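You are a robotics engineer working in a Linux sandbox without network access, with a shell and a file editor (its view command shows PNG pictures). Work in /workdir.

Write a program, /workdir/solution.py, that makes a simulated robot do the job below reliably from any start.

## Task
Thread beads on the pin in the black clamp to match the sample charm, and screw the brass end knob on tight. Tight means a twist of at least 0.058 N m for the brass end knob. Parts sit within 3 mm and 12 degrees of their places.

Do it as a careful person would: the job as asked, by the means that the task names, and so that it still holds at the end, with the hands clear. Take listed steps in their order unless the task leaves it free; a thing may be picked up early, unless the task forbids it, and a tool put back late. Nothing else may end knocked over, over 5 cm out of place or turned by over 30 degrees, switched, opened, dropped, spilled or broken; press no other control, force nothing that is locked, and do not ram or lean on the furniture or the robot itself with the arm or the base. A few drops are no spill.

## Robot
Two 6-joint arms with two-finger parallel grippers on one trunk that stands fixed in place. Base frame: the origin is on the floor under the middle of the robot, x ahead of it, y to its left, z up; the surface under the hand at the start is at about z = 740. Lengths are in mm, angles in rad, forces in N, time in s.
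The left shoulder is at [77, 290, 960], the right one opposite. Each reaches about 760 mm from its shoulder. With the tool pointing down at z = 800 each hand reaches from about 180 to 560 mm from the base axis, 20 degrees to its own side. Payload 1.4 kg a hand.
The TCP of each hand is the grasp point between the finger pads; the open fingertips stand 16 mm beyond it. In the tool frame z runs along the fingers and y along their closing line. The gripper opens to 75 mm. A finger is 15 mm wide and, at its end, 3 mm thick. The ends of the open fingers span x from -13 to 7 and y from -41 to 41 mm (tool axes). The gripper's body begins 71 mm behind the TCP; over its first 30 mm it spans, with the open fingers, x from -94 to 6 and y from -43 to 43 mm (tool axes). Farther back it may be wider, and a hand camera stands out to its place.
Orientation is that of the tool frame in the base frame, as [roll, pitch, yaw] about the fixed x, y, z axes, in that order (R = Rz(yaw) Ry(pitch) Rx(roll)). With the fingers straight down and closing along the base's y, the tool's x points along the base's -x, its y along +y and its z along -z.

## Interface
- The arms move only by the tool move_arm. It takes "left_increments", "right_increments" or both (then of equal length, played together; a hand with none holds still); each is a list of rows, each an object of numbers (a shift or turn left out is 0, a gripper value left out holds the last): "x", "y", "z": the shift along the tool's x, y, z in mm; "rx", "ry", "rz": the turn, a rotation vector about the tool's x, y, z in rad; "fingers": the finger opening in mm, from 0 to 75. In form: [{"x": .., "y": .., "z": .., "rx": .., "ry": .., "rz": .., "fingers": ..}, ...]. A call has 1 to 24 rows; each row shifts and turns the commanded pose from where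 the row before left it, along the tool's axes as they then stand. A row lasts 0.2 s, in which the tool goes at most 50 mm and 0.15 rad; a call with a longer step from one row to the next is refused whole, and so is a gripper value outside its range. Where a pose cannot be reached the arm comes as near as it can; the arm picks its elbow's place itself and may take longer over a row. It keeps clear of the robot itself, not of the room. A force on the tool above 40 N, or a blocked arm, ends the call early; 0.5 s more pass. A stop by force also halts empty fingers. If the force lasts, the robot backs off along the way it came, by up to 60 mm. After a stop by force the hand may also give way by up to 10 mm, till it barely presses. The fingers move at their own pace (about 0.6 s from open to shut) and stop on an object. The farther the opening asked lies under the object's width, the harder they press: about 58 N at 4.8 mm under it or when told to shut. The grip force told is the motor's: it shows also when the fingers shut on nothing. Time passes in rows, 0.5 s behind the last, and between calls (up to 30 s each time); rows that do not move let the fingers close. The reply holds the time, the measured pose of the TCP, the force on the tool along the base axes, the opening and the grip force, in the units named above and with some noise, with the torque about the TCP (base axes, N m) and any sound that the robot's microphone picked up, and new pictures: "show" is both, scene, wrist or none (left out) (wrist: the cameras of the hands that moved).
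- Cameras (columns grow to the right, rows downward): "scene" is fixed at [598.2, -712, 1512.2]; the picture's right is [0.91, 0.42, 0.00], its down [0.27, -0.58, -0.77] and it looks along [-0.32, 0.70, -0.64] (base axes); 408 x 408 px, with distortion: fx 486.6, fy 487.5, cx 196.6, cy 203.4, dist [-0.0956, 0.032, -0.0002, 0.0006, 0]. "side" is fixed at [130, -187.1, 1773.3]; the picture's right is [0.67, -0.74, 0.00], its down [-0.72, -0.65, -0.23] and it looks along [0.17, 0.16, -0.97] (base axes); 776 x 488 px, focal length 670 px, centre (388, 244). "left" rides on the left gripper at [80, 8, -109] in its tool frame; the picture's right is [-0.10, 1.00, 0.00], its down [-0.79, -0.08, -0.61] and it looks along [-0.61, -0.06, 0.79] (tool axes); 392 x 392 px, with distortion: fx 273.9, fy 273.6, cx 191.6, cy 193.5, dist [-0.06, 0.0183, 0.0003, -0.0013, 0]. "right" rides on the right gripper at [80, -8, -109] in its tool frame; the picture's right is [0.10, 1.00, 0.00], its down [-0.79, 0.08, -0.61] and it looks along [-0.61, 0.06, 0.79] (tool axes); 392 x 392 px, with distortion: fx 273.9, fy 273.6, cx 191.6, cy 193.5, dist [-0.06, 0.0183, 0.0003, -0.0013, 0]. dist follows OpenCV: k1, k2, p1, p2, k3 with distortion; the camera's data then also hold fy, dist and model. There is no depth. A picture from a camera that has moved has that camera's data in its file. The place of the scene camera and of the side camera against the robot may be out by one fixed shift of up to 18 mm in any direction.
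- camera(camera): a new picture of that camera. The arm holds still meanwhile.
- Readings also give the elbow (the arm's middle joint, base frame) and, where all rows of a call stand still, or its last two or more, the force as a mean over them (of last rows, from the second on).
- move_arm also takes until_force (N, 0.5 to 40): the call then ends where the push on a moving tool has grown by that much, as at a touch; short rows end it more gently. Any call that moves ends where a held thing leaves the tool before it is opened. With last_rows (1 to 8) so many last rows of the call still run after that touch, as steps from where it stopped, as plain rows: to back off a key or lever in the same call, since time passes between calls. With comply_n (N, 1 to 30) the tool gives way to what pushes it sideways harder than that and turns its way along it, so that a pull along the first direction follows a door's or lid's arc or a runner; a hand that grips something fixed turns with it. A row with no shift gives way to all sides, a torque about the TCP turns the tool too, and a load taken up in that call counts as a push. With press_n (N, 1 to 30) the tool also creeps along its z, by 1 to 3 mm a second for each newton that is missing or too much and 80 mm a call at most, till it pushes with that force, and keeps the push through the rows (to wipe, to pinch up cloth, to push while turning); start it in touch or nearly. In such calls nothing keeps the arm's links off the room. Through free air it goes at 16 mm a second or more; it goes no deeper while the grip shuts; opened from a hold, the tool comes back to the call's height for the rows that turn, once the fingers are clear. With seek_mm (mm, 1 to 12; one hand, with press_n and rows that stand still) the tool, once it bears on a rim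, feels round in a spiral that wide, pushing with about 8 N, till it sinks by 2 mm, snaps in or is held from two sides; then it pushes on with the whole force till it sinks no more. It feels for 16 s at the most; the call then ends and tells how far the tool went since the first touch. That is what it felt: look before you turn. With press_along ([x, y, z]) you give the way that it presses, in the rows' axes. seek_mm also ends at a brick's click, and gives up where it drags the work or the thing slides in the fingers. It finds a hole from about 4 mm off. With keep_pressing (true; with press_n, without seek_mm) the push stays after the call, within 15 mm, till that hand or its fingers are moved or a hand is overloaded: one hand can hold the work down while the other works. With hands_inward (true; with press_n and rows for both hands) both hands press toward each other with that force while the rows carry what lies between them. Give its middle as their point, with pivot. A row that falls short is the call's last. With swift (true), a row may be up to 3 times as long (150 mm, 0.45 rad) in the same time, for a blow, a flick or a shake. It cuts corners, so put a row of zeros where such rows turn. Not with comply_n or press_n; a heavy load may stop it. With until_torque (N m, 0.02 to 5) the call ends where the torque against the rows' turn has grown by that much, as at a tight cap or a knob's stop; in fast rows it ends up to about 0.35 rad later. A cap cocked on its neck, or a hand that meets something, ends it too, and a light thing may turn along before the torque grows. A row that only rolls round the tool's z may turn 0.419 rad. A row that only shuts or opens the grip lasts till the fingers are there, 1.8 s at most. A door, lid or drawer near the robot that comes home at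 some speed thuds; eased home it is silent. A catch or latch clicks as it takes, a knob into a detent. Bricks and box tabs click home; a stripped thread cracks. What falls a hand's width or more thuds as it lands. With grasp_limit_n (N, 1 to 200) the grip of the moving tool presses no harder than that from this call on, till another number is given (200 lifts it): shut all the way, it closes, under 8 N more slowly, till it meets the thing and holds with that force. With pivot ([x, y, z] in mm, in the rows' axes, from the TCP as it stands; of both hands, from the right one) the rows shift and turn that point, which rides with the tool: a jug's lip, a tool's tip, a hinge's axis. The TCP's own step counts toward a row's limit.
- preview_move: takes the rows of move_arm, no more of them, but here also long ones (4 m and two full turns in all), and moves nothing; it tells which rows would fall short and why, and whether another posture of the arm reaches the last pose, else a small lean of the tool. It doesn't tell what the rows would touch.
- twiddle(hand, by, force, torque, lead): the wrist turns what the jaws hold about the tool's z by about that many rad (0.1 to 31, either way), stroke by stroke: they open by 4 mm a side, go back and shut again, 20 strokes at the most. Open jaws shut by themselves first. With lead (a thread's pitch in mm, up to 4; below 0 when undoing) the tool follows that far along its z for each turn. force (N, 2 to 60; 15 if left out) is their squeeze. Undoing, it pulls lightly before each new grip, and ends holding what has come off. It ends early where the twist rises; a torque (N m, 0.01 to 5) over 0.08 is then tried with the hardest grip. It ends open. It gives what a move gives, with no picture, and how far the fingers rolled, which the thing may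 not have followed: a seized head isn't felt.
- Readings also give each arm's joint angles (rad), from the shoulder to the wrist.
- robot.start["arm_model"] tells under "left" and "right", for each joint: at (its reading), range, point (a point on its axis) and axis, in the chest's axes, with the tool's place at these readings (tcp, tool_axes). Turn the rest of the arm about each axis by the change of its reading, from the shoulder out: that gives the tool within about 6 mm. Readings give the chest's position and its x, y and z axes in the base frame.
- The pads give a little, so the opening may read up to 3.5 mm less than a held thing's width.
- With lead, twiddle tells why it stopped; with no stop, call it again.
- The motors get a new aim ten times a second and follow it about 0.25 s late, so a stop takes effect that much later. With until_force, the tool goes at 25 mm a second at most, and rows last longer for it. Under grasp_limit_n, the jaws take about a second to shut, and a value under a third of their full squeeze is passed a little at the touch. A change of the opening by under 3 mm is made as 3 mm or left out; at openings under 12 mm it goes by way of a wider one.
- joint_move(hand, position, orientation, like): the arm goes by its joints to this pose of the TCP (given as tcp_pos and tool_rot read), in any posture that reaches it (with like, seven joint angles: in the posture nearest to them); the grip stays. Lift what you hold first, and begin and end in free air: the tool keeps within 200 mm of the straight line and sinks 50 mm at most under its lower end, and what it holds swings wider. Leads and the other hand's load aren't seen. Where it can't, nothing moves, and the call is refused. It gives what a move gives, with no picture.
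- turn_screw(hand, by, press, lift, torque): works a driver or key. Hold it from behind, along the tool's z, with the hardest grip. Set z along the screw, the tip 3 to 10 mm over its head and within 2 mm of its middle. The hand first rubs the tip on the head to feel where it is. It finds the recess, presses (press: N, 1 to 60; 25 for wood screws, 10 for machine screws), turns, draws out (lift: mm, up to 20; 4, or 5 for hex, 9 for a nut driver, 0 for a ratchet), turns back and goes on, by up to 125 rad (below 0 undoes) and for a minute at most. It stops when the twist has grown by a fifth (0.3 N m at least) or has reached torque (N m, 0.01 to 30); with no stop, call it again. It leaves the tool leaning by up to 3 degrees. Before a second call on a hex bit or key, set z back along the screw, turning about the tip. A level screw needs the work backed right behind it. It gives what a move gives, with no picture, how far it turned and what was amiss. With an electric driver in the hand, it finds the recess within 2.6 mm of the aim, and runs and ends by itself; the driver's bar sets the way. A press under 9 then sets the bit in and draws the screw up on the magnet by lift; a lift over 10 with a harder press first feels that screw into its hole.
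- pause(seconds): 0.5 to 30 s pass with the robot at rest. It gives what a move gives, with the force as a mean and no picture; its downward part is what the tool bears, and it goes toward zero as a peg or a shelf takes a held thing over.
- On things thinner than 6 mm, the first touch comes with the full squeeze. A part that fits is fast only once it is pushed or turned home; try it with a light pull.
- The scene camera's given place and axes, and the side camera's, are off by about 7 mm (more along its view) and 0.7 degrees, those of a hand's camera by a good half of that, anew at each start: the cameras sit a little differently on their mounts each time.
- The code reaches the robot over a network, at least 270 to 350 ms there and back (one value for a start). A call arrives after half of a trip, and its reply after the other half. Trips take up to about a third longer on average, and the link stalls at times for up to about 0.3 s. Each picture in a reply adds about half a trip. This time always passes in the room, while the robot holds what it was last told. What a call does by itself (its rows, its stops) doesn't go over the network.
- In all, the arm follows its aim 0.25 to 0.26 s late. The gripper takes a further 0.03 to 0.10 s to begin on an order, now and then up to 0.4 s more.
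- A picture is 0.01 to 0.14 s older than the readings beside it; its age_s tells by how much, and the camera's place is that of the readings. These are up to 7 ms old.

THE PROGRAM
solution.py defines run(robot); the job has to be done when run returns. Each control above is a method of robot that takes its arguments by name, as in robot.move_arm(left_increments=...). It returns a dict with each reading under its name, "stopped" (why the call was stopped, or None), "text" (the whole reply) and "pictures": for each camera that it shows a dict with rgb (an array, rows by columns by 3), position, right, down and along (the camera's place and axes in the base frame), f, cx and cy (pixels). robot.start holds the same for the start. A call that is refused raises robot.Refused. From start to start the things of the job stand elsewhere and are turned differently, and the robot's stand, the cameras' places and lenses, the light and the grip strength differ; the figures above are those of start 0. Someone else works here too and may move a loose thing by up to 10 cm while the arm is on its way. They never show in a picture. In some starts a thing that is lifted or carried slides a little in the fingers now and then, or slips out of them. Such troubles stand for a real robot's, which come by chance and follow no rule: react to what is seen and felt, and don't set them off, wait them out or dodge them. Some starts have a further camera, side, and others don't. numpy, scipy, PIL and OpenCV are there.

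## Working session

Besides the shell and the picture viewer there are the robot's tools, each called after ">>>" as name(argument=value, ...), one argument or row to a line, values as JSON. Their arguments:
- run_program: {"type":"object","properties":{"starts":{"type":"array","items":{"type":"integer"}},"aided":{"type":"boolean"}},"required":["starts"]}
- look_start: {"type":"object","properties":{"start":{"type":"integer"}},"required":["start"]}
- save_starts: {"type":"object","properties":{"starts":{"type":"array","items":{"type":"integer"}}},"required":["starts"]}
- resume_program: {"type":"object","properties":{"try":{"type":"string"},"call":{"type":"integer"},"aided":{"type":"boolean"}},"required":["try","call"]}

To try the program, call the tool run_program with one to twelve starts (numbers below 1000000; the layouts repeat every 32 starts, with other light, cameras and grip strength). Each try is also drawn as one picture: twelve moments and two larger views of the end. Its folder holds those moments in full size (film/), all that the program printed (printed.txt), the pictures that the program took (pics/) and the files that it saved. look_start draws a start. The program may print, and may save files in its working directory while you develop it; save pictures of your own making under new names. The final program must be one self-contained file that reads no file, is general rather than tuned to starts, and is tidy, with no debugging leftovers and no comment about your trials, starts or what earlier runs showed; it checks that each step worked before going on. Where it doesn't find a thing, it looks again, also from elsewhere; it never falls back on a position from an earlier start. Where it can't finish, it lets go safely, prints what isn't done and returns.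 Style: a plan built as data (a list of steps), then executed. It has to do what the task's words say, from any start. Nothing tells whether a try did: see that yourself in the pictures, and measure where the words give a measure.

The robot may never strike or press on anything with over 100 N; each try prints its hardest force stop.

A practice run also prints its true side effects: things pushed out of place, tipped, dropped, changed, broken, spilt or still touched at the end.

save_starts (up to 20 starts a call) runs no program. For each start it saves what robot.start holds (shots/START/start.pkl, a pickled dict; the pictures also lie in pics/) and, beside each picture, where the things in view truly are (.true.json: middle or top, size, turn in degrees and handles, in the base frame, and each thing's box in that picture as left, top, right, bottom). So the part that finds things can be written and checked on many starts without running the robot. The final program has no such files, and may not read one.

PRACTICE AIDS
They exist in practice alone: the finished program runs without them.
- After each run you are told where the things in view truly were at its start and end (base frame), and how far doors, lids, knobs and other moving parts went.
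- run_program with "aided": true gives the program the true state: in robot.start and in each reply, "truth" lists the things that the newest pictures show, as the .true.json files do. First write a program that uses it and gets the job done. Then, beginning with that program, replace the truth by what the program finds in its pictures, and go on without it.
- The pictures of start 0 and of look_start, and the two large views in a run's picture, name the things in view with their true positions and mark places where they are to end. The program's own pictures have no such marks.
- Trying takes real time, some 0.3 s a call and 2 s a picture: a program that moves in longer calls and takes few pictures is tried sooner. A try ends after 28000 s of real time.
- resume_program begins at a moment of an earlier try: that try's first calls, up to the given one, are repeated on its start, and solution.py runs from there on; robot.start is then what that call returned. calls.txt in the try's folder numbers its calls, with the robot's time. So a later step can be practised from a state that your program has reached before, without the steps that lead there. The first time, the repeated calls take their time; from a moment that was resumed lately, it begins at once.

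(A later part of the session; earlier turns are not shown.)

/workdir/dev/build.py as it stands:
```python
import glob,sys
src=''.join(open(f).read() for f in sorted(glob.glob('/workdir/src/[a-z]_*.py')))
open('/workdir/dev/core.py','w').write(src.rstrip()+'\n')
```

```bash
cd /workdir; wc -l src/*.py; cat dev/lint.sh; cat src/a_head.py src/b_geom.py src/c_arm.py
```

```text
    28 src/a_head.py
   149 src/b_geom.py
   209 src/c_arm.py
   290 src/d_view.py
   284 src/e_world.py
   348 src/f_fit.py
   187 src/g_plan.py
   248 src/h_hand.py
   341 src/k_job.py
  2084 total
cd /workdir; python dev/build.py && python -m pyflakes dev/core.py 2>/dev/null || python -c "import sys; sys.path.insert(0,'dev'); import core"
"""Thread beads on the clamped pin to match the sample charm and screw the end knob on tight.

Lengths are in mm, angles in rad, forces in N. Poses are true poses in the base frame:
each arm's readings are corrected by errors that it learns from its own camera.
"""
import itertools
from collections.abc import Callable
from contextlib import suppress
from dataclasses import dataclass, field
from functools import cached_property, lru_cache

import cv2
import numpy as np
from scipy.ndimage import map_coordinates
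from scipy.optimize import least_squares
from scipy.spatial import ConvexHull
from scipy.spatial.transform import Rotation

deg = np.radians
UP = np.array([0.0, 0.0, 1.0])


class Trouble(Exception):
    """A step could not be done, or its check failed."""


class Missing(Trouble):
    """A part is not where it was seen."""
# ---------------------------------------------------------------- the things of the job

TABLE = 740.0
BOARD = TABLE + 8           # top of a bead board
COLLAR = TABLE + 41.5       # where the first bead rests on the pin
PIN_TIP = TABLE + 160
SAMPLE_TOP = TABLE + 171
HOLE = 2.25                 # radius of a bead's hole
WORK_AREA = np.array([[130.0, -420.0], [740.0, 420.0]])


def ball(radius, low, high):
    heights = radius * np.sin(np.linspace(np.arcsin(low / radius), np.arcsin(high / radius), 13))
    return np.column_stack([np.sqrt(radius ** 2 - heights ** 2), heights])


@dataclass(frozen=True, eq=False)
class Shape:
    name: str
    width: float
    below: float                # from the middle down to the foot
    above: float
    profile: np.ndarray = None  # radius and height of a turned shape; None for the cube

    def reach(self, cosines):
        """How far a turned shape reaches from its middle in directions with these cosines to its axis."""
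        known = np.sin(deg(np.arange(-90, 91, 2)))
        return np.interp(cosines, known, (np.column_stack([np.sqrt(1 - known ** 2), known]) @ self.profile.T).max(1))

    @cached_property
    def corners(self):
        """Points whose hull is the upright shape."""
        if self.profile is None:
            signs = np.array(list(itertools.product((-1, 1), repeat=3)))
            return np.vstack([signs * (self.below - 1 + 0.9 * np.eye(3)[k]) for k in range(3)])
        return np.array([(r * np.cos(a), r * np.sin(a), z)
                         for r, z in self.profile for a in deg(np.arange(0, 360, 12))])


ROUND = Shape("round", 21, 9.5, 9.5, ball(10.35, -9.5, 9.5))
CUBE = Shape("cube", 16, 8, 8)
BARREL = Shape("barrel", 15, 11, 11, np.array([(7.2 - 2.3 * z * z, 10.8 * z) for z in np.linspace(-1, 1, 7)]))
KNOB = Shape("knob", 17, 8.3, 8.5, np.array([(3.6, -8.35), (5.5, -7.4), (7, -5.9), (8.2, -4), (8.6, -2.1), (8.6, 2.2),
                                             (8.2, 4), (7, 5.8), (5.2, 7.3), (3, 8.25), (0, 8.45)]))
BEAD_SHAPES = (ROUND, CUBE, BARREL)


# ---------------------------------------------------------------- the arms' geometry

SIDES = {"left": 1.0, "right": -1.0}
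LINKS = (((0, 0, 0), 2), ((20, 0, 0), 1), ((0, 0, 264), 1), ((245, 0, 60), 1),
         ((0, 0, -74), 0), ((0, 0, 0), 2))     # offset to each joint, and its axis
WRIST_TO_TCP = np.array([44.0, 0.0, 166.3])
FINGERS_DOWN = np.diag([-1.0, 1.0, -1.0])
LOWEST = np.array([-2.583, -1.536, -1.03, -3.107, -1.536, -2.059])
HIGHEST = np.array([2.583, 2.059, 1.483, -0.035, 1.536, 2.059])
BEAM_FRONT, BEAM_TOP = 160.0, 852.0             # the platform that carries the arms


def unit(vectors):
    return vectors / np.linalg.norm(vectors, axis=-1, keepdims=True)


def wrap(angle, period=2 * np.pi):
    return (angle + period / 2) % period - period / 2


def turn(axis, angle):
    """Rotation matrices about the x, y or z axis (0, 1, 2)."""
    matrix = np.zeros(np.shape(angle) + (3, 3))
    i, j = (axis + 1) % 3, (axis + 2) % 3
    matrix[..., axis, axis] = 1
    matrix[..., i, i] = matrix[..., j, j] = np.cos(angle)
    matrix[..., j, i] = np.sin(angle)
    matrix[..., i, j] = -np.sin(angle)
    return matrix


def aim(yaw, pitch):
    """Tool axes with a level closing line, the fingers leaning by pitch toward yaw."""
    return turn(2, yaw) @ turn(1, -np.asarray(pitch)) @ FINGERS_DOWN


def shoulder(side):
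    return np.array([60.0, 300.0 * side, 960.0])


def chain(side, joints):
    """The places of the first five joints and of the motor that juts from the wrist, and the TCP's place and axes."""
    place, axes, places = shoulder(side), np.eye(3), []
    for (offset, axis), angle in zip(LINKS, np.moveaxis(joints, -1, 0)):
        place = place + axes @ np.array(offset, float)
        places.append(place + (len(places) == 5) * 57 * axes[..., 0])
        axes = axes @ turn(axis, angle)
    axes = axes @ FINGERS_DOWN
    return places, place + axes @ WRIST_TO_TCP, axes


def forward(side, joints):
    return chain(side, joints)[1:]


def inverse(side, place, axes):
    """Joint angles for TCP poses; NaN where a pose is too far."""
    wrist = place - axes @ WRIST_TO_TCP - shoulder(side)
    swing = np.arctan2(wrist[..., 1], wrist[..., 0])
    rest = turn(2, -swing) @ axes @ FINGERS_DOWN
    nod = np.arctan2(rest[..., 0, 2], rest[..., 2, 2])
    out = np.hypot(wrist[..., 0], wrist[..., 1]) - 20 + 74 * np.sin(nod)
    up = wrist[..., 2] + 74 * np.cos(nod)
    upper, lower = 264.0, np.hypot(245, 60)
    cosine = (out ** 2 + up ** 2 - upper ** 2 - lower ** 2) / (2 * upper * lower)
    bend = np.arccos(np.where(np.abs(cosine) <= 1, cosine, np.nan))
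    lean = np.arctan2(out, up) - np.arctan2(lower * np.sin(bend), upper + lower * np.cos(bend))
    elbow = bend - np.arctan2(245, 60)
    return np.stack([swing, lean, elbow, nod - lean - elbow,
                     -np.arcsin(np.clip(rest[..., 1, 2], -1, 1)),
                     np.arctan2(rest[..., 1, 0], rest[..., 1, 1])], -1)


def sag(joints):
    """How much farther than their motors the arm's weight turns the links."""
    lean, elbow, nod, tilt = np.moveaxis(joints[..., 1:5], -1, 0)
    out = 0.264 * np.sin(lean) + 0.252 * np.cos(lean + elbow - 0.24) - 0.37
    none = np.zeros_like(out)
    return deg(np.stack([none, 1.82 * out, none + 0.3, -0.86 * np.sin(lean + elbow + nod), -0.57 * np.sin(tilt), none], -1))


def joint_room(joints):
    """The least angle left to a joint's limit; below zero where out of reach."""
    return np.nan_to_num(np.minimum(joints - LOWEST, HIGHEST - joints).min(-1), nan=-1.0)


def box(xs, ys, zs):
    return np.array(list(itertools.product(xs, ys, zs)), float)


@lru_cache(None)
def hand_pieces(opening):
    """The hand as convex pieces, each given by its corners in tool axes; the fingers first."""
    tip = [(7, 3, 16), (-6, 3, 16), (7, 14, -30), (-55, 20, -30)]
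    root = [(7, 14, -30), (-55, 20, -30), (7, 33, -60), (-96, 33, -50), (7, 33, -71), (-96, 33, -71)]
    fingers = [np.array([(x, side * (opening / 2 + y), z) for x, thick, z in piece for y in (0, thick)])
               for piece in (tip, root) for side in (-1, 1)]
    return fingers + [box((-94, 7), (-45, 45), (-101, -58)),       # rails
                      box((-78, -10), (-33, 33), (-195, -101)),    # motor and wrist
                      box((-10, 102), (-22, 22), (-140, -102))]    # camera on its stick


# ---------------------------------------------------------------- moving an arm

FRICTION = deg([0.33, 1.05, 1.05, 0.8, 0.8, 0.75])   # by this much a moving joint trails its aim
JERK = deg([0.08, 0.2, 0.5, 0.2, 0.2, 0.2])          # scatter of a joint's smallest steps
PLAY = deg([0.14, 0.05, 0.04, 0.03, 0.15, 0.10])     # slack between motor and link
PUSH = deg(2.4)                                       # a shoulder this far behind its aim is bearing on something
WIDE = 75.0


class Arm:
    """One arm, driven in joint space, with its friction fed forward."""

    def __init__(self, robot, name):
        self.robot, self.name, self.side = robot, name, SIDES[name]
        self.errors = np.zeros(15)   # joint offsets, base shift, camera turn, camera shift
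        self.table_tint = None
        self.opening = WIDE
        self.play = np.zeros(6)
        self.joints = self.command = self.read_joints(robot.start)
        self.reply = robot.start
        self.camera_place = np.array([80.0, 7.7 * self.side, -109.0])
        self.camera_axes = turn(2, deg(90 + 5.57 * self.side)) @ turn(0, deg(-37.68))

    def read_joints(self, reply):
        axes = Rotation.from_euler("xyz", reply[f"{self.name}_tool_rot"]).as_matrix()
        return inverse(self.side, np.array(reply[f"{self.name}_tcp_pos"], float), axes)

    def reading(self, key):
        return self.reply[f"{self.name}_{key}"]

    def pose(self, joints=None):
        """The true TCP pose at these joint readings, or now."""
        joints = self.joints + self.play if joints is None else joints
        place, axes = forward(self.side, joints + sag(joints) + self.errors[:6])
        return place + self.errors[6:9], axes

    def point(self, held, joints=None):
        """Where a point given in tool axes truly is."""
        place, axes = self.pose(joints)
        return place + axes @ held

    def solve(self, point, axes, held=np.zeros(3)):
        """Joint readings that bring the tool point held to point."""
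        joints = inverse(self.side, point - axes @ held - self.errors[6:9], axes) - self.errors[:6]
        return joints - sag(joints)

    def mount(self):
        """The camera's true place and axes in the tool frame."""
        twist = Rotation.from_rotvec(self.errors[9:12] - deg([0.4, 0, 0])).as_matrix()
        return self.camera_place + self.errors[12:], self.camera_axes @ twist

    def camera(self, joints=None):
        place, axes = self.pose(joints)
        offset, twist = self.mount()
        return place + axes @ offset, axes @ twist

    def call(self, control, **arguments):
        try:
            return getattr(self.robot, control)(**arguments)
        except self.robot.Refused as refusal:
            raise Trouble(f"the {self.name} arm refused: {refusal}") from refusal

    def take(self, reply, via=None):
        """Note a reply's readings; via is a waypoint passed shortly before the end."""
        joints = self.read_joints(reply)
        for before, after in itertools.pairwise([self.joints, joints] if via is None else [self.joints, via, joints]):
            moved = np.sign(after - before) * np.maximum(np.abs(after - before) - deg(0.1), 0)
            self.play = np.clip(self.play - moved, -PLAY, PLAY)
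        self.joints, self.reply = joints, reply

    def jump(self, joints):
        """Go by the robot's own joint move, which also tells us its aim anew."""
        place, axes = forward(self.side, joints)
        self.take(self.call("joint_move", hand=self.name, position=place.tolist(),
                            orientation=Rotation.from_matrix(axes).as_euler("xyz").tolist()))
        self.command = np.array(joints)

    def halt(self):
        """Make the aim the pose that the arm has got to."""
        self.take(self.call("pause", seconds=0.5))
        self.jump(self.joints)

    def rows(self, waypoints, step):
        """The rows that lead the aim through joint waypoints, at most step mm each."""
        rows = []
        for goal in waypoints:
            goal = np.clip(goal, LOWEST + 0.005, HIGHEST - 0.005)
            places, axes = forward(self.side, np.linspace(self.command, goal, 9))
            far = np.linalg.norm(np.diff(places, axis=0), axis=1).max() / step
            turned = Rotation.from_matrix(axes[:-1].swapaxes(1, 2) @ axes[1:]).magnitude().max() / 0.13
            count = max(1, int(np.ceil(8 * max(far, turned))))
            places, axes = forward(self.side, np.linspace(self.command, goal, count + 1))
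            for i in range(count):
                shift = (places[i + 1] - places[i]) @ axes[i]
                twist = Rotation.from_matrix(axes[i].T @ axes[i + 1]).as_rotvec()
                rows.append(dict(zip(("x", "y", "z", "rx", "ry", "rz"), [*shift.tolist(), *twist.tolist()])))
            self.command = goal
        return rows

    def send(self, rows, via=None, **options):
        for first in range(0, len(rows), 24):
            reply = self.call("move_arm", **{f"{self.name}_increments": rows[first:first + 24]}, **options)
            if reply["stopped"] or first + 24 >= len(rows):
                self.take(reply, via)
            if reply["stopped"]:
                self.jump(self.joints)
                raise Trouble(f"the {self.name} arm was stopped: {reply['stopped']}")
        if np.abs(self.command - self.joints).max() > deg(7):
            self.jump(self.joints)
            raise Trouble(f"the {self.name} arm did not get where it was sent")

    def follow(self, path, step=35.0, bias=0.0, lead=FRICTION, **options):
        """Run along joint waypoints, each joint led by its friction while it moves."""
        path = np.vstack([self.joints, path])
        aims = []
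        for start, goal in itertools.pairwise(path):
            ahead = lead * np.clip((goal - start) / deg(0.25), -1, 1) + bias
            aims.append(goal + ahead)
        rows = self.rows(aims, step) + [{}, {}]
        self.send(rows, via=path[-2] if len(path) > 3 else None, **options)

    def line(self, point, axes, held=np.zeros(3), step=20.0):
        """Carry the tool point held to point along a straight line."""
        start = self.point(held)
        count = int(np.linalg.norm(point - start) / step) + 1
        now = self.pose()[1]
        twist = Rotation.from_matrix(now.T @ axes).as_rotvec()
        shares = np.linspace(0, 1, count + 1)[1:, None]
        path = self.solve(start + shares * (point - start),
                          now @ Rotation.from_rotvec(shares * twist).as_matrix(), held)
        if joint_room(path).min() < 0:
            raise Trouble(f"the {self.name} arm cannot reach there")
        self.follow(path, step * 1.5)

    def slopes(self, held):
        """How the tool point held moves with each joint: 3 by 6, mm per rad."""
        return (self.point(held, self.joints + 1e-4 * np.eye(6)) - self.point(held, self.joints)).T / 1e-4

    def settle(self, point, held=np.zeros(3), within=(1.0, 1.0, 1.0), tries=8):
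        """Creep up to point by as few joints as will do, for a joint that sticks does not stray.

        within is the error allowed along x, y and z, or a matrix that maps an error to its share of what is allowed.
        """
        scale = np.diag(1 / np.array(within)) if np.ndim(within) == 1 else within
        last = np.zeros(6)
        for _ in range(tries):
            miss = scale @ (point - self.point(held))
            if np.linalg.norm(miss) < 1:
                return True
            step = fewest_joints(scale @ self.slopes(held), miss)
            way = np.sign(step)
            strain = np.where(way * last > 0, way * (self.command - self.joints), 0)
            goal = self.joints + step + way * np.clip(strain, 0.9 * FRICTION, 2.2 * FRICTION)
            self.send(self.rows(np.linspace(self.command, goal, 3)[1:], 20) + [{}, {}])
            last = way
        return np.linalg.norm(scale @ (point - self.point(held))) < 1

    def sink(self, depth, held):
        """Lower the tool point held by the shoulder alone, which leaves the other joints stuck where they are.

        It pushes with a few newtons at most; returns whether it got all the way.
        """
        goal, lead = self.point(held)[2] - depth, FRICTION[1]
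        for _ in range(5):
            joints = self.joints.copy()
            joints[1] += min((goal - self.point(held)[2]) / self.slopes(held)[2, 1] + lead, PUSH + deg(0.3))
            self.send(self.rows([joints], 5) + [{}, {}])
            lead = (self.command - self.joints)[1]
            if self.point(held)[2] < goal + 1.2:
                return True
            if lead > PUSH:
                break
        return False

    def sinking_way(self, held):
        """How the tool point held shifts for each mm that it sinks."""
        way = self.slopes(held)[:, 1]
        return -way / way[2]

    def relax(self):
        """Take the strain off the joints without moving."""
        self.send(self.rows([self.joints], 30) + [{}])

    def fingers(self, opening, force=None):
        """Open or shut the grip; returns the opening that it gets to."""
        options = {} if force is None else {"grasp_limit_n": force}
        self.send(self.rows([self.joints], 30) + [{"fingers": opening}], **options)
        self.opening = opening or self.reading("width")
        return self.reading("width")

    def look(self):
        return View(self, self.robot.camera(camera=self.name)["pictures"][self.name])


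def fewest_joints(slopes, miss):
    """The joint step that best makes up miss, given each moving joint's jerk."""
    best, least = None, np.inf
    for count in (1, 2, 3):
        for chosen in map(list, itertools.combinations(range(6), count)):
            part = slopes[:, chosen]
            angles = np.linalg.solve(part.T @ part + np.eye(count) / deg(2.5) ** 2, part.T @ miss)
            cost = (np.sum((miss - part @ angles) ** 2) + np.sum((part * JERK[chosen]) ** 2) * 0.5
                    + np.sum((angles / deg(2.5)) ** 2))
            if cost < least:
                best, least = np.zeros(6), cost
                best[chosen] = angles
    return best
```

```bash
cd /workdir; cat src/h_hand.py
```

```text
# ---------------------------------------------------------------- handling a part

SQUEEZE = 20.0
GAP = 9.0            # between the pin's tip and a part that is being lined up
say = print


def shares(yaw, *allowed):
    """The matrix that maps an error to its share of what is allowed along yaw, across it and upward."""
    return turn(2, yaw).T / np.array(allowed)[:, None]


def lowest_fingertip(arm):
    place, axes = arm.pose()
    return place[2] + (np.vstack(hand_pieces(round(arm.opening))[:2]) @ axes[2]).min()


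def identify(world, part, views):
    """Learn a lying part's shape, axes and place from pictures of it, leaving out those that disagree."""
    spots = {view: colour_spot(view, part.colour, part.middle, 14) for view in views}
    views = [view for view in views if spots[view][1] > 0.1]
    while len(views) >= 2:
        shape, axes, places, fault = recognise(views, [moved_to(view, part.middle, spots[view][0]) for view in views],
                                               part.colour, BEAD_SHAPES + (KNOB,) * (part.colour == "gold"))
        height = world.floor(part.middle[None])[0] + rest_height(shape, axes)
        middle, misses = meet(views, places, np.r_[part.middle[:2], height], (10, 10, 0.5))
        say("identify", views[0].arm.name, part.colour, shape.name, middle, "tilt %.0f fault %.2f" % (np.degrees(np.arccos(axes[2, 2])), fault), misses)
        if fault < 0.45 and misses.max() < 3 + 0.5 * len(views):
            part.shape, part.axes, part.middle = shape, axes, middle
            return
        del views[misses.argmax()]
    raise Missing(f"the {part.colour} part is no longer where it was")


def sight(arm, part, span, spread):
    """Correct a lying part's place by one more picture."""
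    view = arm.look()
    pixel, fill = colour_spot(view, part.colour, part.middle, span)
    if fill < 0.1:
        raise Missing(f"the {part.colour} part is no longer where it was")
    place, fault = place_in(view, part.shape, moved_to(view, part.middle, pixel), part.axes, 5, part.colour)
    before = part.middle
    part.middle = meet([view], [place], part.middle, spread)[0]
    say(" sight", part.middle - before, "fill %.2f fault %.2f" % (fill, fault))


def touch_down(arm, middle, held):
    """Lower the tool point held toward middle till the hand, or what it holds, bears on the ground."""
    for rise in (4, -3, -8):
        arm.settle(middle + rise * UP - 5 * arm.sinking_way(held) * (1, 1, 0), held, (1.5, 1.5, 2.5), tries=4)
        if not arm.sink(11, held):
            return
    raise Trouble("the fingers find no ground")


def centre_on(grip):
    """Bring the open fingers' middle onto the part, which lies between them already."""
    arm, part = grip.arm, grip.part
    for _ in range(4):
        ok = arm.settle(part.middle, grip.held, shares(grip.yaw, 1.3, 0.3, 1.1), tries=12)
        sight(arm, part, 4, (1, 1, 2))
        miss = shares(grip.yaw, 2, 0.5, 2) @ (part.middle - arm.point(grip.held))
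        say(" at", ok, miss * (2, 0.5, 2))
        if np.abs(miss).max() < 1:
            break


def grasp(grip):
    """From over the part: bring the fingers round it and shut them."""
    arm, part = grip.arm, grip.part
    sight(arm, part, 12, (4, 4, 1.5))
    for rise in (18, 7):
        arm.line(part.middle + rise * UP, grip.axes, grip.held, step=8)
        sight(arm, part, 6, (2, 2, 0.7))
    touch_down(arm, part.middle, grip.held)
    height = lowest_fingertip(arm) + rest_height(part.shape, part.axes)
    say(" touch %.1f" % (height - part.middle[2]), turn(2, grip.yaw).T @ (arm.point(grip.held) - part.middle), arm.reading("mean force"))
    if abs(height - part.middle[2]) > 12:
        raise Trouble("the fingers bear on something")
    part.middle = np.r_[part.middle[:2], height]
    sight(arm, part, 9, (6, 6, 0.1))
    centre_on(grip)
    place, axes = arm.pose()
    grip.held, grip.part_axes = (part.middle - place) @ axes * (1, 0, 1), axes.T @ part.axes
    width = arm.fingers(0, SQUEEZE)
    say(" width", width, arm.reading("grasp_force"))
    if abs(width - part.shape.width + 0.8) > 2.5:
        raise Trouble(f"the fingers did not close on the {part.colour} part as they should")


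def check_hold(grip, view, doubt=0.08):
    """See how the part sits between the fingers; returns its place. A slide is believed if it fits better by doubt."""
    part, (place, axes) = grip.part, grip.arm.pose(view.joints)
    if grip.arm.reading("width") < part.shape.width - 4:
        raise Trouble(f"the {part.colour} part has slipped from the fingers")
    middle = place + axes @ grip.held
    (seen, fault), (slid, slid_fault) = (place_in(view, part.shape, middle, axes @ grip.part_axes, span, part.colour)
                                         for span in (0, 10))
    seen = slid if slid_fault < fault - doubt else seen
    say(" hold", grip.held, (seen - middle) @ axes, "fault %.2f %.2f" % (fault, slid_fault))
    grip.held = (seen - place) @ axes
    if part.shape is ROUND and axes[2] @ grip.part_axes[:, 2] > np.cos(deg(20)) and part.is_upright:
        hinge = unit(np.cross(axes[:, 1], UP))
        axis = Rotation.from_rotvec(hinge * lean_across(view, seen, hinge)).apply(UP) @ axes
        grip.part_axes = along(unit(grip.part_axes[:, 2] * (1, 0, 1) + axis * (0, 1, 0)))
        say("  lean %.0f" % np.degrees(axis[1]))
    return seen


class Lineup:
    """One hand holds a part over the pin; its own camera shows the error across, the other hand's the error along."""

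    def __init__(self, world, grip, yaw):
        self.world, self.grip, self.yaw, self.arm = world, grip, yaw, grip.arm
        self.watcher = world.other(grip.arm)
        level = aim(yaw, grip.pitch)
        self.axes = along(level @ grip.part_axes[:, 2]).T @ level
        self.tip = self.watched_tip = np.r_[world.pin, PIN_TIP]     # as each of the two arms reckons

    def stand_off(self):
        """Hold the part well over the tip, and forget what was measured."""
        self.tip = self.watched_tip = np.r_[self.world.pin, PIN_TIP]
        start = self.arm.point(self.grip.mouth)
        if start[2] < PIN_TIP + GAP:
            self.arm.line(np.r_[start[:2], PIN_TIP + 2 * GAP], self.axes, self.grip.mouth, step=8)
        self.arm.line(self.tip + 2 * GAP * UP, self.axes, self.grip.mouth, step=8)
        self.arm.settle(self.tip + 2 * GAP * UP, self.grip.mouth, (3, 3, 3))

    def watch_from(self, angle):
        self.watcher.follow(self.world.route_to_view(self.watcher, self.tip + 10 * UP, self.yaw + self.arm.side * angle,
                                                     deg(40), 230, latitude=deg(18)))

    def tip_in(self, view, tip, covered):
        """The tip's place in a picture; of a tip that may be covered by so many mm, only the place sideways."""
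        foot = np.r_[tip[:2], tip[2] + self.world.stack_top - PIN_TIP]
        if covered is not None and tip[2] - covered < foot[2] + 3:
            return tip
        seen, clarity = pin_tip_in(view, tip - (covered or 0) * UP, foot, 12 if covered is None else 5)
        say("  pin", view.arm.name, seen - tip, "clarity %.2f" % clarity)
        if covered is None:
            return seen
        across = unit(np.cross(seen - view.camera()[0], UP))
        return tip + across * (across @ (seen - tip)) if clarity > 0.3 else tip

    def measure(self, covered=None):
        """Learn from both hands' pictures where the tip is for the holding arm."""
        grip = self.grip
        own, side = self.arm.look(), self.watcher.look()
        middle = check_hold(grip, own)
        tip, self.watched_tip = self.tip_in(own, self.tip, covered), self.tip_in(side, self.watched_tip, covered)
        way = unit((tip - own.camera()[0]) * (1, 1, covered is None))
        shift, (place, axes) = self.watched_tip - tip, self.arm.pose(own.joints)
        near = max(hand_pieces(round(self.arm.opening))[:2], key=lambda finger: finger.mean(0) @ axes.T @ (side.camera()[0] - middle))
        hidden = np.zeros(side.light.shape, np.uint8)
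        fill_hull(hidden, side.project(place + shift + near @ axes.T), 1)
        (far, high), score = seen_aside(side, grip.part, middle + shift, axes @ grip.part_axes, way, grown(hidden, 2),
                                        4.0 if covered else 1.5)
        self.tip = tip - far * way - high * UP
        say(" measure far %.2f high %.2f score %.2f" % (far, high, score), "tip", self.tip, "miss", self.miss())

    def miss(self):
        """From where the mouth would get by sinking to the tip: along the yaw, across it; and the gap."""
        gap = self.arm.point(self.grip.mouth)[2] - self.tip[2]
        landing = self.arm.point(self.grip.mouth) + gap * self.arm.sinking_way(self.grip.mouth)
        return np.r_[(self.tip - landing) @ turn(2, self.yaw)[:, :2], gap]

    def line_up(self, offset):
        """Bring the mouth to where sinking takes it onto the tip, or offset beyond it along the yaw."""
        arm, grip = self.arm, self.grip
        self.measure()
        for _ in range(5):
            way = arm.sinking_way(grip.mouth)
            slant = np.eye(3) + np.outer(way * (1, 1, 0), UP)
            arm.settle(self.tip + offset * turn(2, self.yaw)[:, 0] - GAP * way, grip.mouth,
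                       shares(self.yaw, 0.4, 0.25, 2.5) @ slant, tries=16)
            self.measure(covered=0)
            if np.hypot(*(self.miss()[:2] + (offset, 0))) < 0.55:
                return

    def enter(self, depth):
        """Sink onto the pin; returns whether the tip is now in the hole, which it enters by depth."""
        went = self.arm.sink(self.miss()[2] + depth + 1, self.grip.mouth)
        by_reading = -self.miss()[2]
        self.measure(covered=max(by_reading, 0) + 3)
        offset = (self.tip - self.arm.point(self.grip.mouth)) @ turn(2, self.yaw)
        say(" SUNK", went, "%.1f" % by_reading, offset, self.arm.reading("mean force"))
        return offset[2] > 0.55 * depth and np.hypot(*offset[:2]) < 4


# ---------------------------------------------------------------- screwing

BEARING_DOWN = deg([0, 0.4, 0.2, 0, 0, 0])      # so that the knob never draws the pin out of its clamp


def swing(stroke, middle, held, start, end, bias=0.0):
    """Turn the hand from one yaw to another about the upright through middle."""
    yaws = np.linspace(start, end, int(abs(end - start) / deg(7)) + 2)[1:]
    stroke.arm.follow(stroke.arm.solve(middle, aim(yaws, stroke.pitch), held), bias=bias)


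def swing_back(stroke, knob, rise):
    """Take the open fingers back to the stroke's start, and measure the knob on the pin from both its ends."""
    views = [stroke.arm.look()]
    swing(stroke, knob.middle + rise * UP, KNOB_HOLD, stroke.end, stroke.start)
    views.append(stroke.arm.look())
    pixels, fills = zip(*(colour_spot(view, knob.colour, knob.middle, 14) for view in views))
    if min(fills) < 0.2:
        raise Trouble("the knob is not on the pin")
    places = [place_in(view, KNOB, moved_to(view, knob.middle, pixel), knob.axes, 5, knob.colour)[0]
              for view, pixel in zip(views, pixels)]
    knob.middle, misses = meet(views, places, knob.middle, (6, 6, 1))
    say(" knob", knob.middle, "miss %.1f" % misses.max())


def read_twist(arm, count):
    """The torque on the hand about the upright, as a mean of several readings."""
    twists = [arm.reading("wrist_torque")[2]]
    for _ in range(count - 1):
        arm.send([{}])
        twists.append(arm.reading("wrist_torque")[2])
    say("  twists", twists)
    return np.mean(twists)


def idle_twist(stroke, knob):
    """The twist that the arm's own friction shows at the end of a stroke with open fingers."""
    swing(stroke, knob.middle, KNOB_HOLD, stroke.start, stroke.end, BEARING_DOWN)
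    return read_twist(stroke.arm, 12)


def turn_knob(stroke, knob, squeeze):
    """With the open fingers round the knob: shut them, turn it and let go; returns the twist read at the end."""
    arm = stroke.arm
    arm.settle(knob.middle, KNOB_HOLD, shares(stroke.start, 2.5, 1.8, 2))
    place, axes = arm.pose()
    held = (knob.middle - place) @ axes * (1, 0, 1)
    say(" regrip", turn(2, stroke.start).T @ (knob.middle - arm.point(KNOB_HOLD)))
    width = arm.fingers(0, squeeze)
    if abs(width - KNOB.width) > 2.5:
        raise Trouble("the fingers did not close on the knob as they should")
    force = arm.reading("grasp_force")
    swing(stroke, arm.point(held), held, stroke.start, stroke.end, BEARING_DOWN)
    twist = read_twist(arm, 4)
    say(" STROKE w %.1f %.1f f %.1f" % (width, arm.reading("width"), force), "twist", arm.reading("wrist_torque"), "lag", np.degrees(arm.command - arm.joints), arm.point(held) - knob.middle, arm.reading("mean force"), arm.reply.get("sound"))
    arm.fingers(KNOB_OPENING)
    return twist
```

```bash
cd /workdir; cat src/k_job.py
```

```text
# ---------------------------------------------------------------- the job

PARKED = deg([20, -2, 5, -8, 0, 0])
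SURVEY = ((200, 170, -15, 0), (230, 290, 0, 0), (420, 300, 25, 8), (620, 290, -20, 0), (630, 110, 25, -8),
          (470, 140, -35, 0), (630, 20, 10, 0), (560, -40, -10, 0), (380, 10, 15, -10), (300, -90, 20, 0),
          (210, -30, 5, 0), (200, 60, -10, 10), (300, 130, 35, 0))     # x, y, swing and roll of each look
TIGHT = 0.058               # N m
STROKES = 70
ATTEMPTS = 5


class Job:
    """The steps of the job. Each checks its result, raises Trouble if it fails, and may then be tried again."""

    def __init__(self, robot):
        self.arms = [Arm(robot, name) for name in SIDES]
        self.world = World(self.arms)
        self.random = np.random.default_rng(0)
        self.beads = []             # the sample's colours and shapes, from the bottom up
        self.grip = None            # of a part that must not be dropped
        self.lost_at = WORK_AREA.mean(0)
        self.is_retry = False

    # moving and looking

    def park(self, arm):
        goal = PARKED * (arm.side, 1, 1, 1, 1, 1)
        if np.abs(arm.joints - goal).max() > deg(4):
            arm.follow(self.world.route(arm, goal))

    def go(self, arm, goal, without=()):
        """Take one arm to joint readings by a clear way, the other one being parked."""
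        self.park(self.world.other(arm))
        arm.follow(self.world.route(arm, goal, without))

    def look(self, arm, target, swing, pitch, distance, aside=0.0):
        """A picture of target; from a little elsewhere when a step is tried again."""
        self.park(self.world.other(arm))
        yaw = heading(arm, target) + swing + self.is_retry * deg(self.random.uniform(-25, 25))
        arm.follow(self.world.route_to_view(arm, target, yaw, pitch, distance, aside))
        return arm.look()

    def look_round(self, target, swings, pitch, distance, arm=None):
        """Pictures of target from several sides, by the arm that gets the best ones."""
        def cost(arm):
            return np.linalg.norm(target - shoulder(arm.side)) / 100 + sum(
                next(self.world.viewpoints(arm, target, heading(arm, target) + swing, pitch, distance), (None, np.inf))[1]
                for swing in swings)

        arm = arm or min(self.arms, key=cost)
        return [self.look(arm, target, swing, pitch, distance) for swing in swings]

    def look_over(self, arm, near, within):
        """Pictures of the table from above, as far as it lies within so many mm of near."""
        return [self.look(arm, np.array([x, y * arm.side, TABLE]), deg(swing * arm.side), deg(-12), 330, deg(aside * arm.side))
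                for x, y, swing, aside in SURVEY if np.hypot(x - near[0], y * arm.side - near[1]) < within]

    def withdraw(self, arm):
        """Open the fingers and lift the hand clear of what is round it."""
        place, axes = arm.pose()
        if arm.reading("width") < KNOB_OPENING - 3:
            arm.fingers(max(arm.reading("width") + 14, KNOB_OPENING))
        over_pin = self.world.pin is not None and np.linalg.norm(place[:2] - self.world.pin) < 35
        clear = PIN_TIP + 45 if over_pin else TABLE + 55
        if place[2] < clear - 5:
            arm.line(np.r_[place[:2], clear], axes, step=10)
        if arm.reading("width") < WIDE - 2:
            arm.fingers(WIDE)

    # finding parts

    def inspect(self, part):
        """Look at a part from several sides to learn its shape, its axes and its place."""
        views = self.look_round(part.middle, deg([-50, 0, 50]), deg(5), 170)
        identify(self.world, part, views)
        if part.shape is KNOB or not part.is_upright:
            views += self.look_round(part.middle, deg([100, 35, -35, -100]), deg(25), 170, views[0].arm)
            identify(self.world, part, views)

    def locate(self, colour, shape):
        """The loose part of this colour and shape, freshly inspected."""
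        def oddness(part):
            return (part.shape is not shape, (part.yellowness < 0.65) != (shape is KNOB) and colour == "gold",
                    part.middle[2] > BOARD + 5, -part.size)

        world = self.world
        for within in (0, 230, np.inf):
            world.find_parts([view for arm in self.arms for view in self.look_over(arm, self.lost_at, within)])
            for part in sorted((part for part in world.parts if part.colour == colour), key=oddness):
                if part.shape in (None, shape) or within == np.inf:
                    try:
                        self.inspect(part)
                    except Missing:
                        self.lost_at = part.middle[:2]
                        world.parts.remove(part)
                        continue
                    if part.shape is shape:
                        return part
        raise Trouble(f"no {colour} {shape.name} part is to be found")

    # handling parts

    def pick(self, grip):
        arm, part = grip.arm, grip.part
        self.park(self.world.other(arm))
        arm.fingers(grip.opening)
        self.go(arm, arm.solve(part.middle + HOVER * UP, grip.axes, grip.held), without=(part,))
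        grasp(grip)
        self.world.parts.remove(part)
        self.grip = grip
        arm.line(arm.point(grip.held) + HOVER * UP, grip.axes, grip.held, step=10)
        check_hold(grip, arm.look(), doubt=0)

    def put_down(self, grip):
        """Stand the held part on a free spot of the table, as upright as the hand can turn it."""
        arm, part = grip.arm, grip.part
        berth, cost = best_berth(grip, berths(self.world, part))
        if cost == np.inf:
            raise Trouble("there is no place to put the part down")
        axes = aim(berth.yaw, berth.pitch)
        middle = np.r_[berth.spot, TABLE + rest_height(part.shape, axes @ grip.part_axes)]
        say(" berth", berth.spot, np.degrees([berth.yaw, berth.pitch]), "tilt %.0f" % np.degrees(np.arccos((axes @ grip.part_axes)[2, 2])))
        self.go(arm, arm.solve(middle + HOVER * UP, axes, grip.held))
        check_hold(grip, arm.look())
        arm.line(middle + 7 * UP, axes, grip.held, step=8)
        touch_down(arm, middle, grip.held)
        self.grip = None
        part.middle = np.r_[arm.point(grip.held)[:2], middle[2]]
        self.world.parts.append(part)
        self.withdraw(arm)

    def fetch(self, colour, shape):
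        """Take a part so that it can be set on the pin; one that lies ill for that is first put down elsewhere."""
        for _ in range(5):
            part = self.locate(colour, shape)
            grip = grip_for_pin(self.world, part) if part.is_upright else None
            self.pick(grip or grip_for_table(self.world, part))
            if grip:
                return grip
            self.put_down(self.grip)
        raise Trouble(f"the {colour} part cannot be stood up within reach")

    def set_on_pin(self, grip, depth):
        """Line the held part's hole up with the pin, and lower it till the pin is depth deep in it."""
        arm, world = grip.arm, self.world
        lineup = Lineup(world, grip, pin_yaw(world, arm, grip.part.shape, grip.pitch, grip.held)[0])
        self.go(arm, arm.solve(lineup.tip + HOVER * UP, lineup.axes, grip.mouth))
        for angle, offset in itertools.product(WATCH, (0, 0.9, -0.9)):
            lineup.stand_off()
            if offset == 0:
                lineup.watch_from(angle)
            lineup.line_up(offset)
            if lineup.enter(depth):
                self.grip = None
                self.park(lineup.watcher)
                return lineup
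        raise Trouble("the pin does not go into the hole")

    def is_threaded(self, colour, shape):
        """Whether a bead hides the pin where the next one belongs."""
        middle = np.r_[self.world.pin, self.world.stack_top + shape.below]
        views = self.look_round(middle, deg([-20, 20]), deg(35), 200)
        say(" threaded?", [round(bare_pin(view, middle), 2) for view in views], [front_colours(view, middle) for view in views])
        return all(bare_pin(view, middle) < 0.8 or front_colours(view, middle)[COLOURS.index(colour)] > 0.75 for view in views)

    def knob_on_pin(self):
        """The knob, if it sits on the pin's tip."""
        top = np.r_[self.world.pin, PIN_TIP + 2]
        views = self.look_round(top, deg([-30, 30]), deg(30), 200)
        pixels, fills = zip(*(colour_spot(view, "gold", top, 14) for view in views))
        say(" knob on pin?", fills)
        if min(fills) < 0.25:
            return None
        middle = meet(views, [moved_to(view, top, pixel) for view, pixel in zip(views, pixels)], top, (5, 5, 3))[0]
        return Part("gold", middle, shape=KNOB, axes=np.eye(3))

    def read_column(self, spot):
        """The beads of the charm that stands at spot."""
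        views = self.look_round(np.r_[spot, (COLLAR + SAMPLE_TOP) / 2], deg([-45, -15, 15, 45]), deg(35), 210)
        return read_charm(views, np.r_[spot, SAMPLE_TOP - KNOB.above])

    # the steps

    def get_ready(self):
        for arm in self.arms:
            arm.jump(arm.joints)
            place, axes = arm.pose()
            if place[2] < SAMPLE_TOP + 60:
                arm.line(np.r_[place[:2], SAMPLE_TOP + 75], aim(np.arctan2(-axes[0, 1], axes[1, 1]), deg(5)))
            self.withdraw(arm)

    def survey(self):
        """Look over the table with both hands, learn the arms' errors and find the things."""
        world, views = self.world, []
        world.pin = world.sample = None
        for arm in self.arms:
            own = self.look_over(arm, self.lost_at, np.inf)
            arm.table_tint = table_tint(own)
            views += own
        calibrate(self.arms, views, lambda blob: True)
        world.find_fixtures(views)
        calibrate(self.arms, views, world.is_loose, (7, 5, 4, 3, 3))
        world.find_fixtures(views)
        world.find_boards(views)
        world.find_bare_spots(views)
        world.find_parts(views)

    def read_sample(self):
        self.beads = self.read_column(self.world.sample)
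        say("sample", [(colour, shape.name) for colour, shape in self.beads])
        if not 0 < PIN_TIP - COLLAR - sum(shape.below + shape.above for _, shape in self.beads) < 12:
            raise Trouble("the beads read off the sample would not fill the pin")

    def thread(self, colour, shape):
        world = self.world
        if not (self.is_retry and self.is_threaded(colour, shape)):
            grip = self.fetch(colour, shape)
            lineup = self.set_on_pin(grip, 10)
            depth = min(PIN_TIP - world.stack_top - 7, 55)
            grip.arm.line(lineup.tip - depth * UP, lineup.axes, grip.mouth, step=8)
            grip.arm.fingers(shape.width + 22)
            self.withdraw(grip.arm)
            if not self.is_threaded(colour, shape):
                raise Trouble("the bead is not on the pin")
        world.stack_top += shape.below + shape.above

    def seat_knob(self):
        """The knob on the pin's tip, where it is put unless it is there."""
        knob = self.knob_on_pin() if self.is_retry else None
        if knob is None:
            grip = self.fetch("gold", KNOB)
            self.set_on_pin(grip, 3.5)
            self.withdraw(grip.arm)
            knob = self.knob_on_pin()
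        if knob is None:
            raise Trouble("the knob did not stay on the pin")
        return knob

    def surround(self, knob):
        """Bring a hand's open fingers round the knob on the pin, at the start of the stroke that is returned."""
        for arm in self.arms:
            self.park(arm)
        stroke = best_stroke(self.world)
        arm = stroke.arm
        arm.fingers(KNOB_OPENING)
        self.go(arm, arm.solve(knob.middle + 25 * UP, aim(stroke.end, stroke.pitch), KNOB_HOLD), without=("pin",))
        swing_back(stroke, knob, 25)
        for rise in (12, 1):
            arm.line(knob.middle + rise * UP, aim(stroke.start, stroke.pitch), KNOB_HOLD, step=6)
            sight(arm, knob, 8, (2, 2, 1))
        return stroke

    def screw_on_knob(self):
        """Turn the knob till the twist, less the arm's own friction, has been over TIGHT for several strokes."""
        knob = self.seat_knob()
        stroke = self.surround(knob)
        idle, firm = idle_twist(stroke, knob), 0
        for _ in range(STROKES):
            swing_back(stroke, knob, 0)
            twist = turn_knob(stroke, knob, SQUEEZE) - idle
            firm = firm + 1 if twist > TIGHT else 0
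            say(" twist %.3f idle %.3f" % (twist, idle))
            if firm == 3:
                self.withdraw(stroke.arm)
                return
        raise Trouble("the knob does not get tight")

    def check_charm(self):
        if self.read_column(self.world.pin) != self.beads:
            raise Trouble("the charm does not look like the sample")

    def clear_hands(self):
        for arm in self.arms:
            self.withdraw(arm)
            self.park(arm)

    def recover(self):
        """After trouble: put down what is held, and take the hands away."""
        for arm in self.arms:
            with suppress(Trouble):
                arm.halt()
        if self.grip:
            arm, part = self.grip.arm, self.grip.part
            place, axes = arm.pose()
            self.lost_at = place[:2]
            with suppress(Trouble):
                if arm.reading("width") > part.shape.width - 4:
                    arm.line(place + 25 * UP, axes, step=8)
                    self.put_down(self.grip)
            self.grip = None
        for action, arm in itertools.product((self.withdraw, self.park), self.arms):
            with suppress(Trouble):
                action(arm)


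# ---------------------------------------------------------------- the plan

@dataclass
class Step:
    name: str
    action: Callable
    arguments: tuple = ()


def preparation(job):
    return [Step("get the hands ready", job.get_ready),
            Step("find the things on the table", job.survey),
            Step("read the sample charm", job.read_sample)]


def assembly(job):
    return [*(Step(f"thread the {colour} {shape.name} bead", job.thread, (colour, shape)) for colour, shape in job.beads),
            Step("screw the end knob on tight", job.screw_on_knob),
            Step("compare the charm with the sample", job.check_charm),
            Step("take the hands clear", job.clear_hands)]


def execute(job, plan):
    """Carry out the steps in order; returns the names of those left undone."""
    for index, step in enumerate(plan):
        for attempt in range(ATTEMPTS):
            job.is_retry = attempt > 0
            try:
                step.action(*step.arguments)
                break
            except Exception as trouble:
                print(f"Trouble at the step '{step.name}': {trouble}.")
                say("TROUBLE", step.name, trouble)
                job.recover()
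        else:
            return [step.name for step in plan[index:]]
    return []


def run(robot):
    job = Job(robot)
    undone = execute(job, preparation(job))
    undone = undone + ["make the charm"] if undone else execute(job, assembly(job))
    print("Not done: " + "; ".join(undone) + "." if undone else "The charm matches the sample and its knob is tight.")
```

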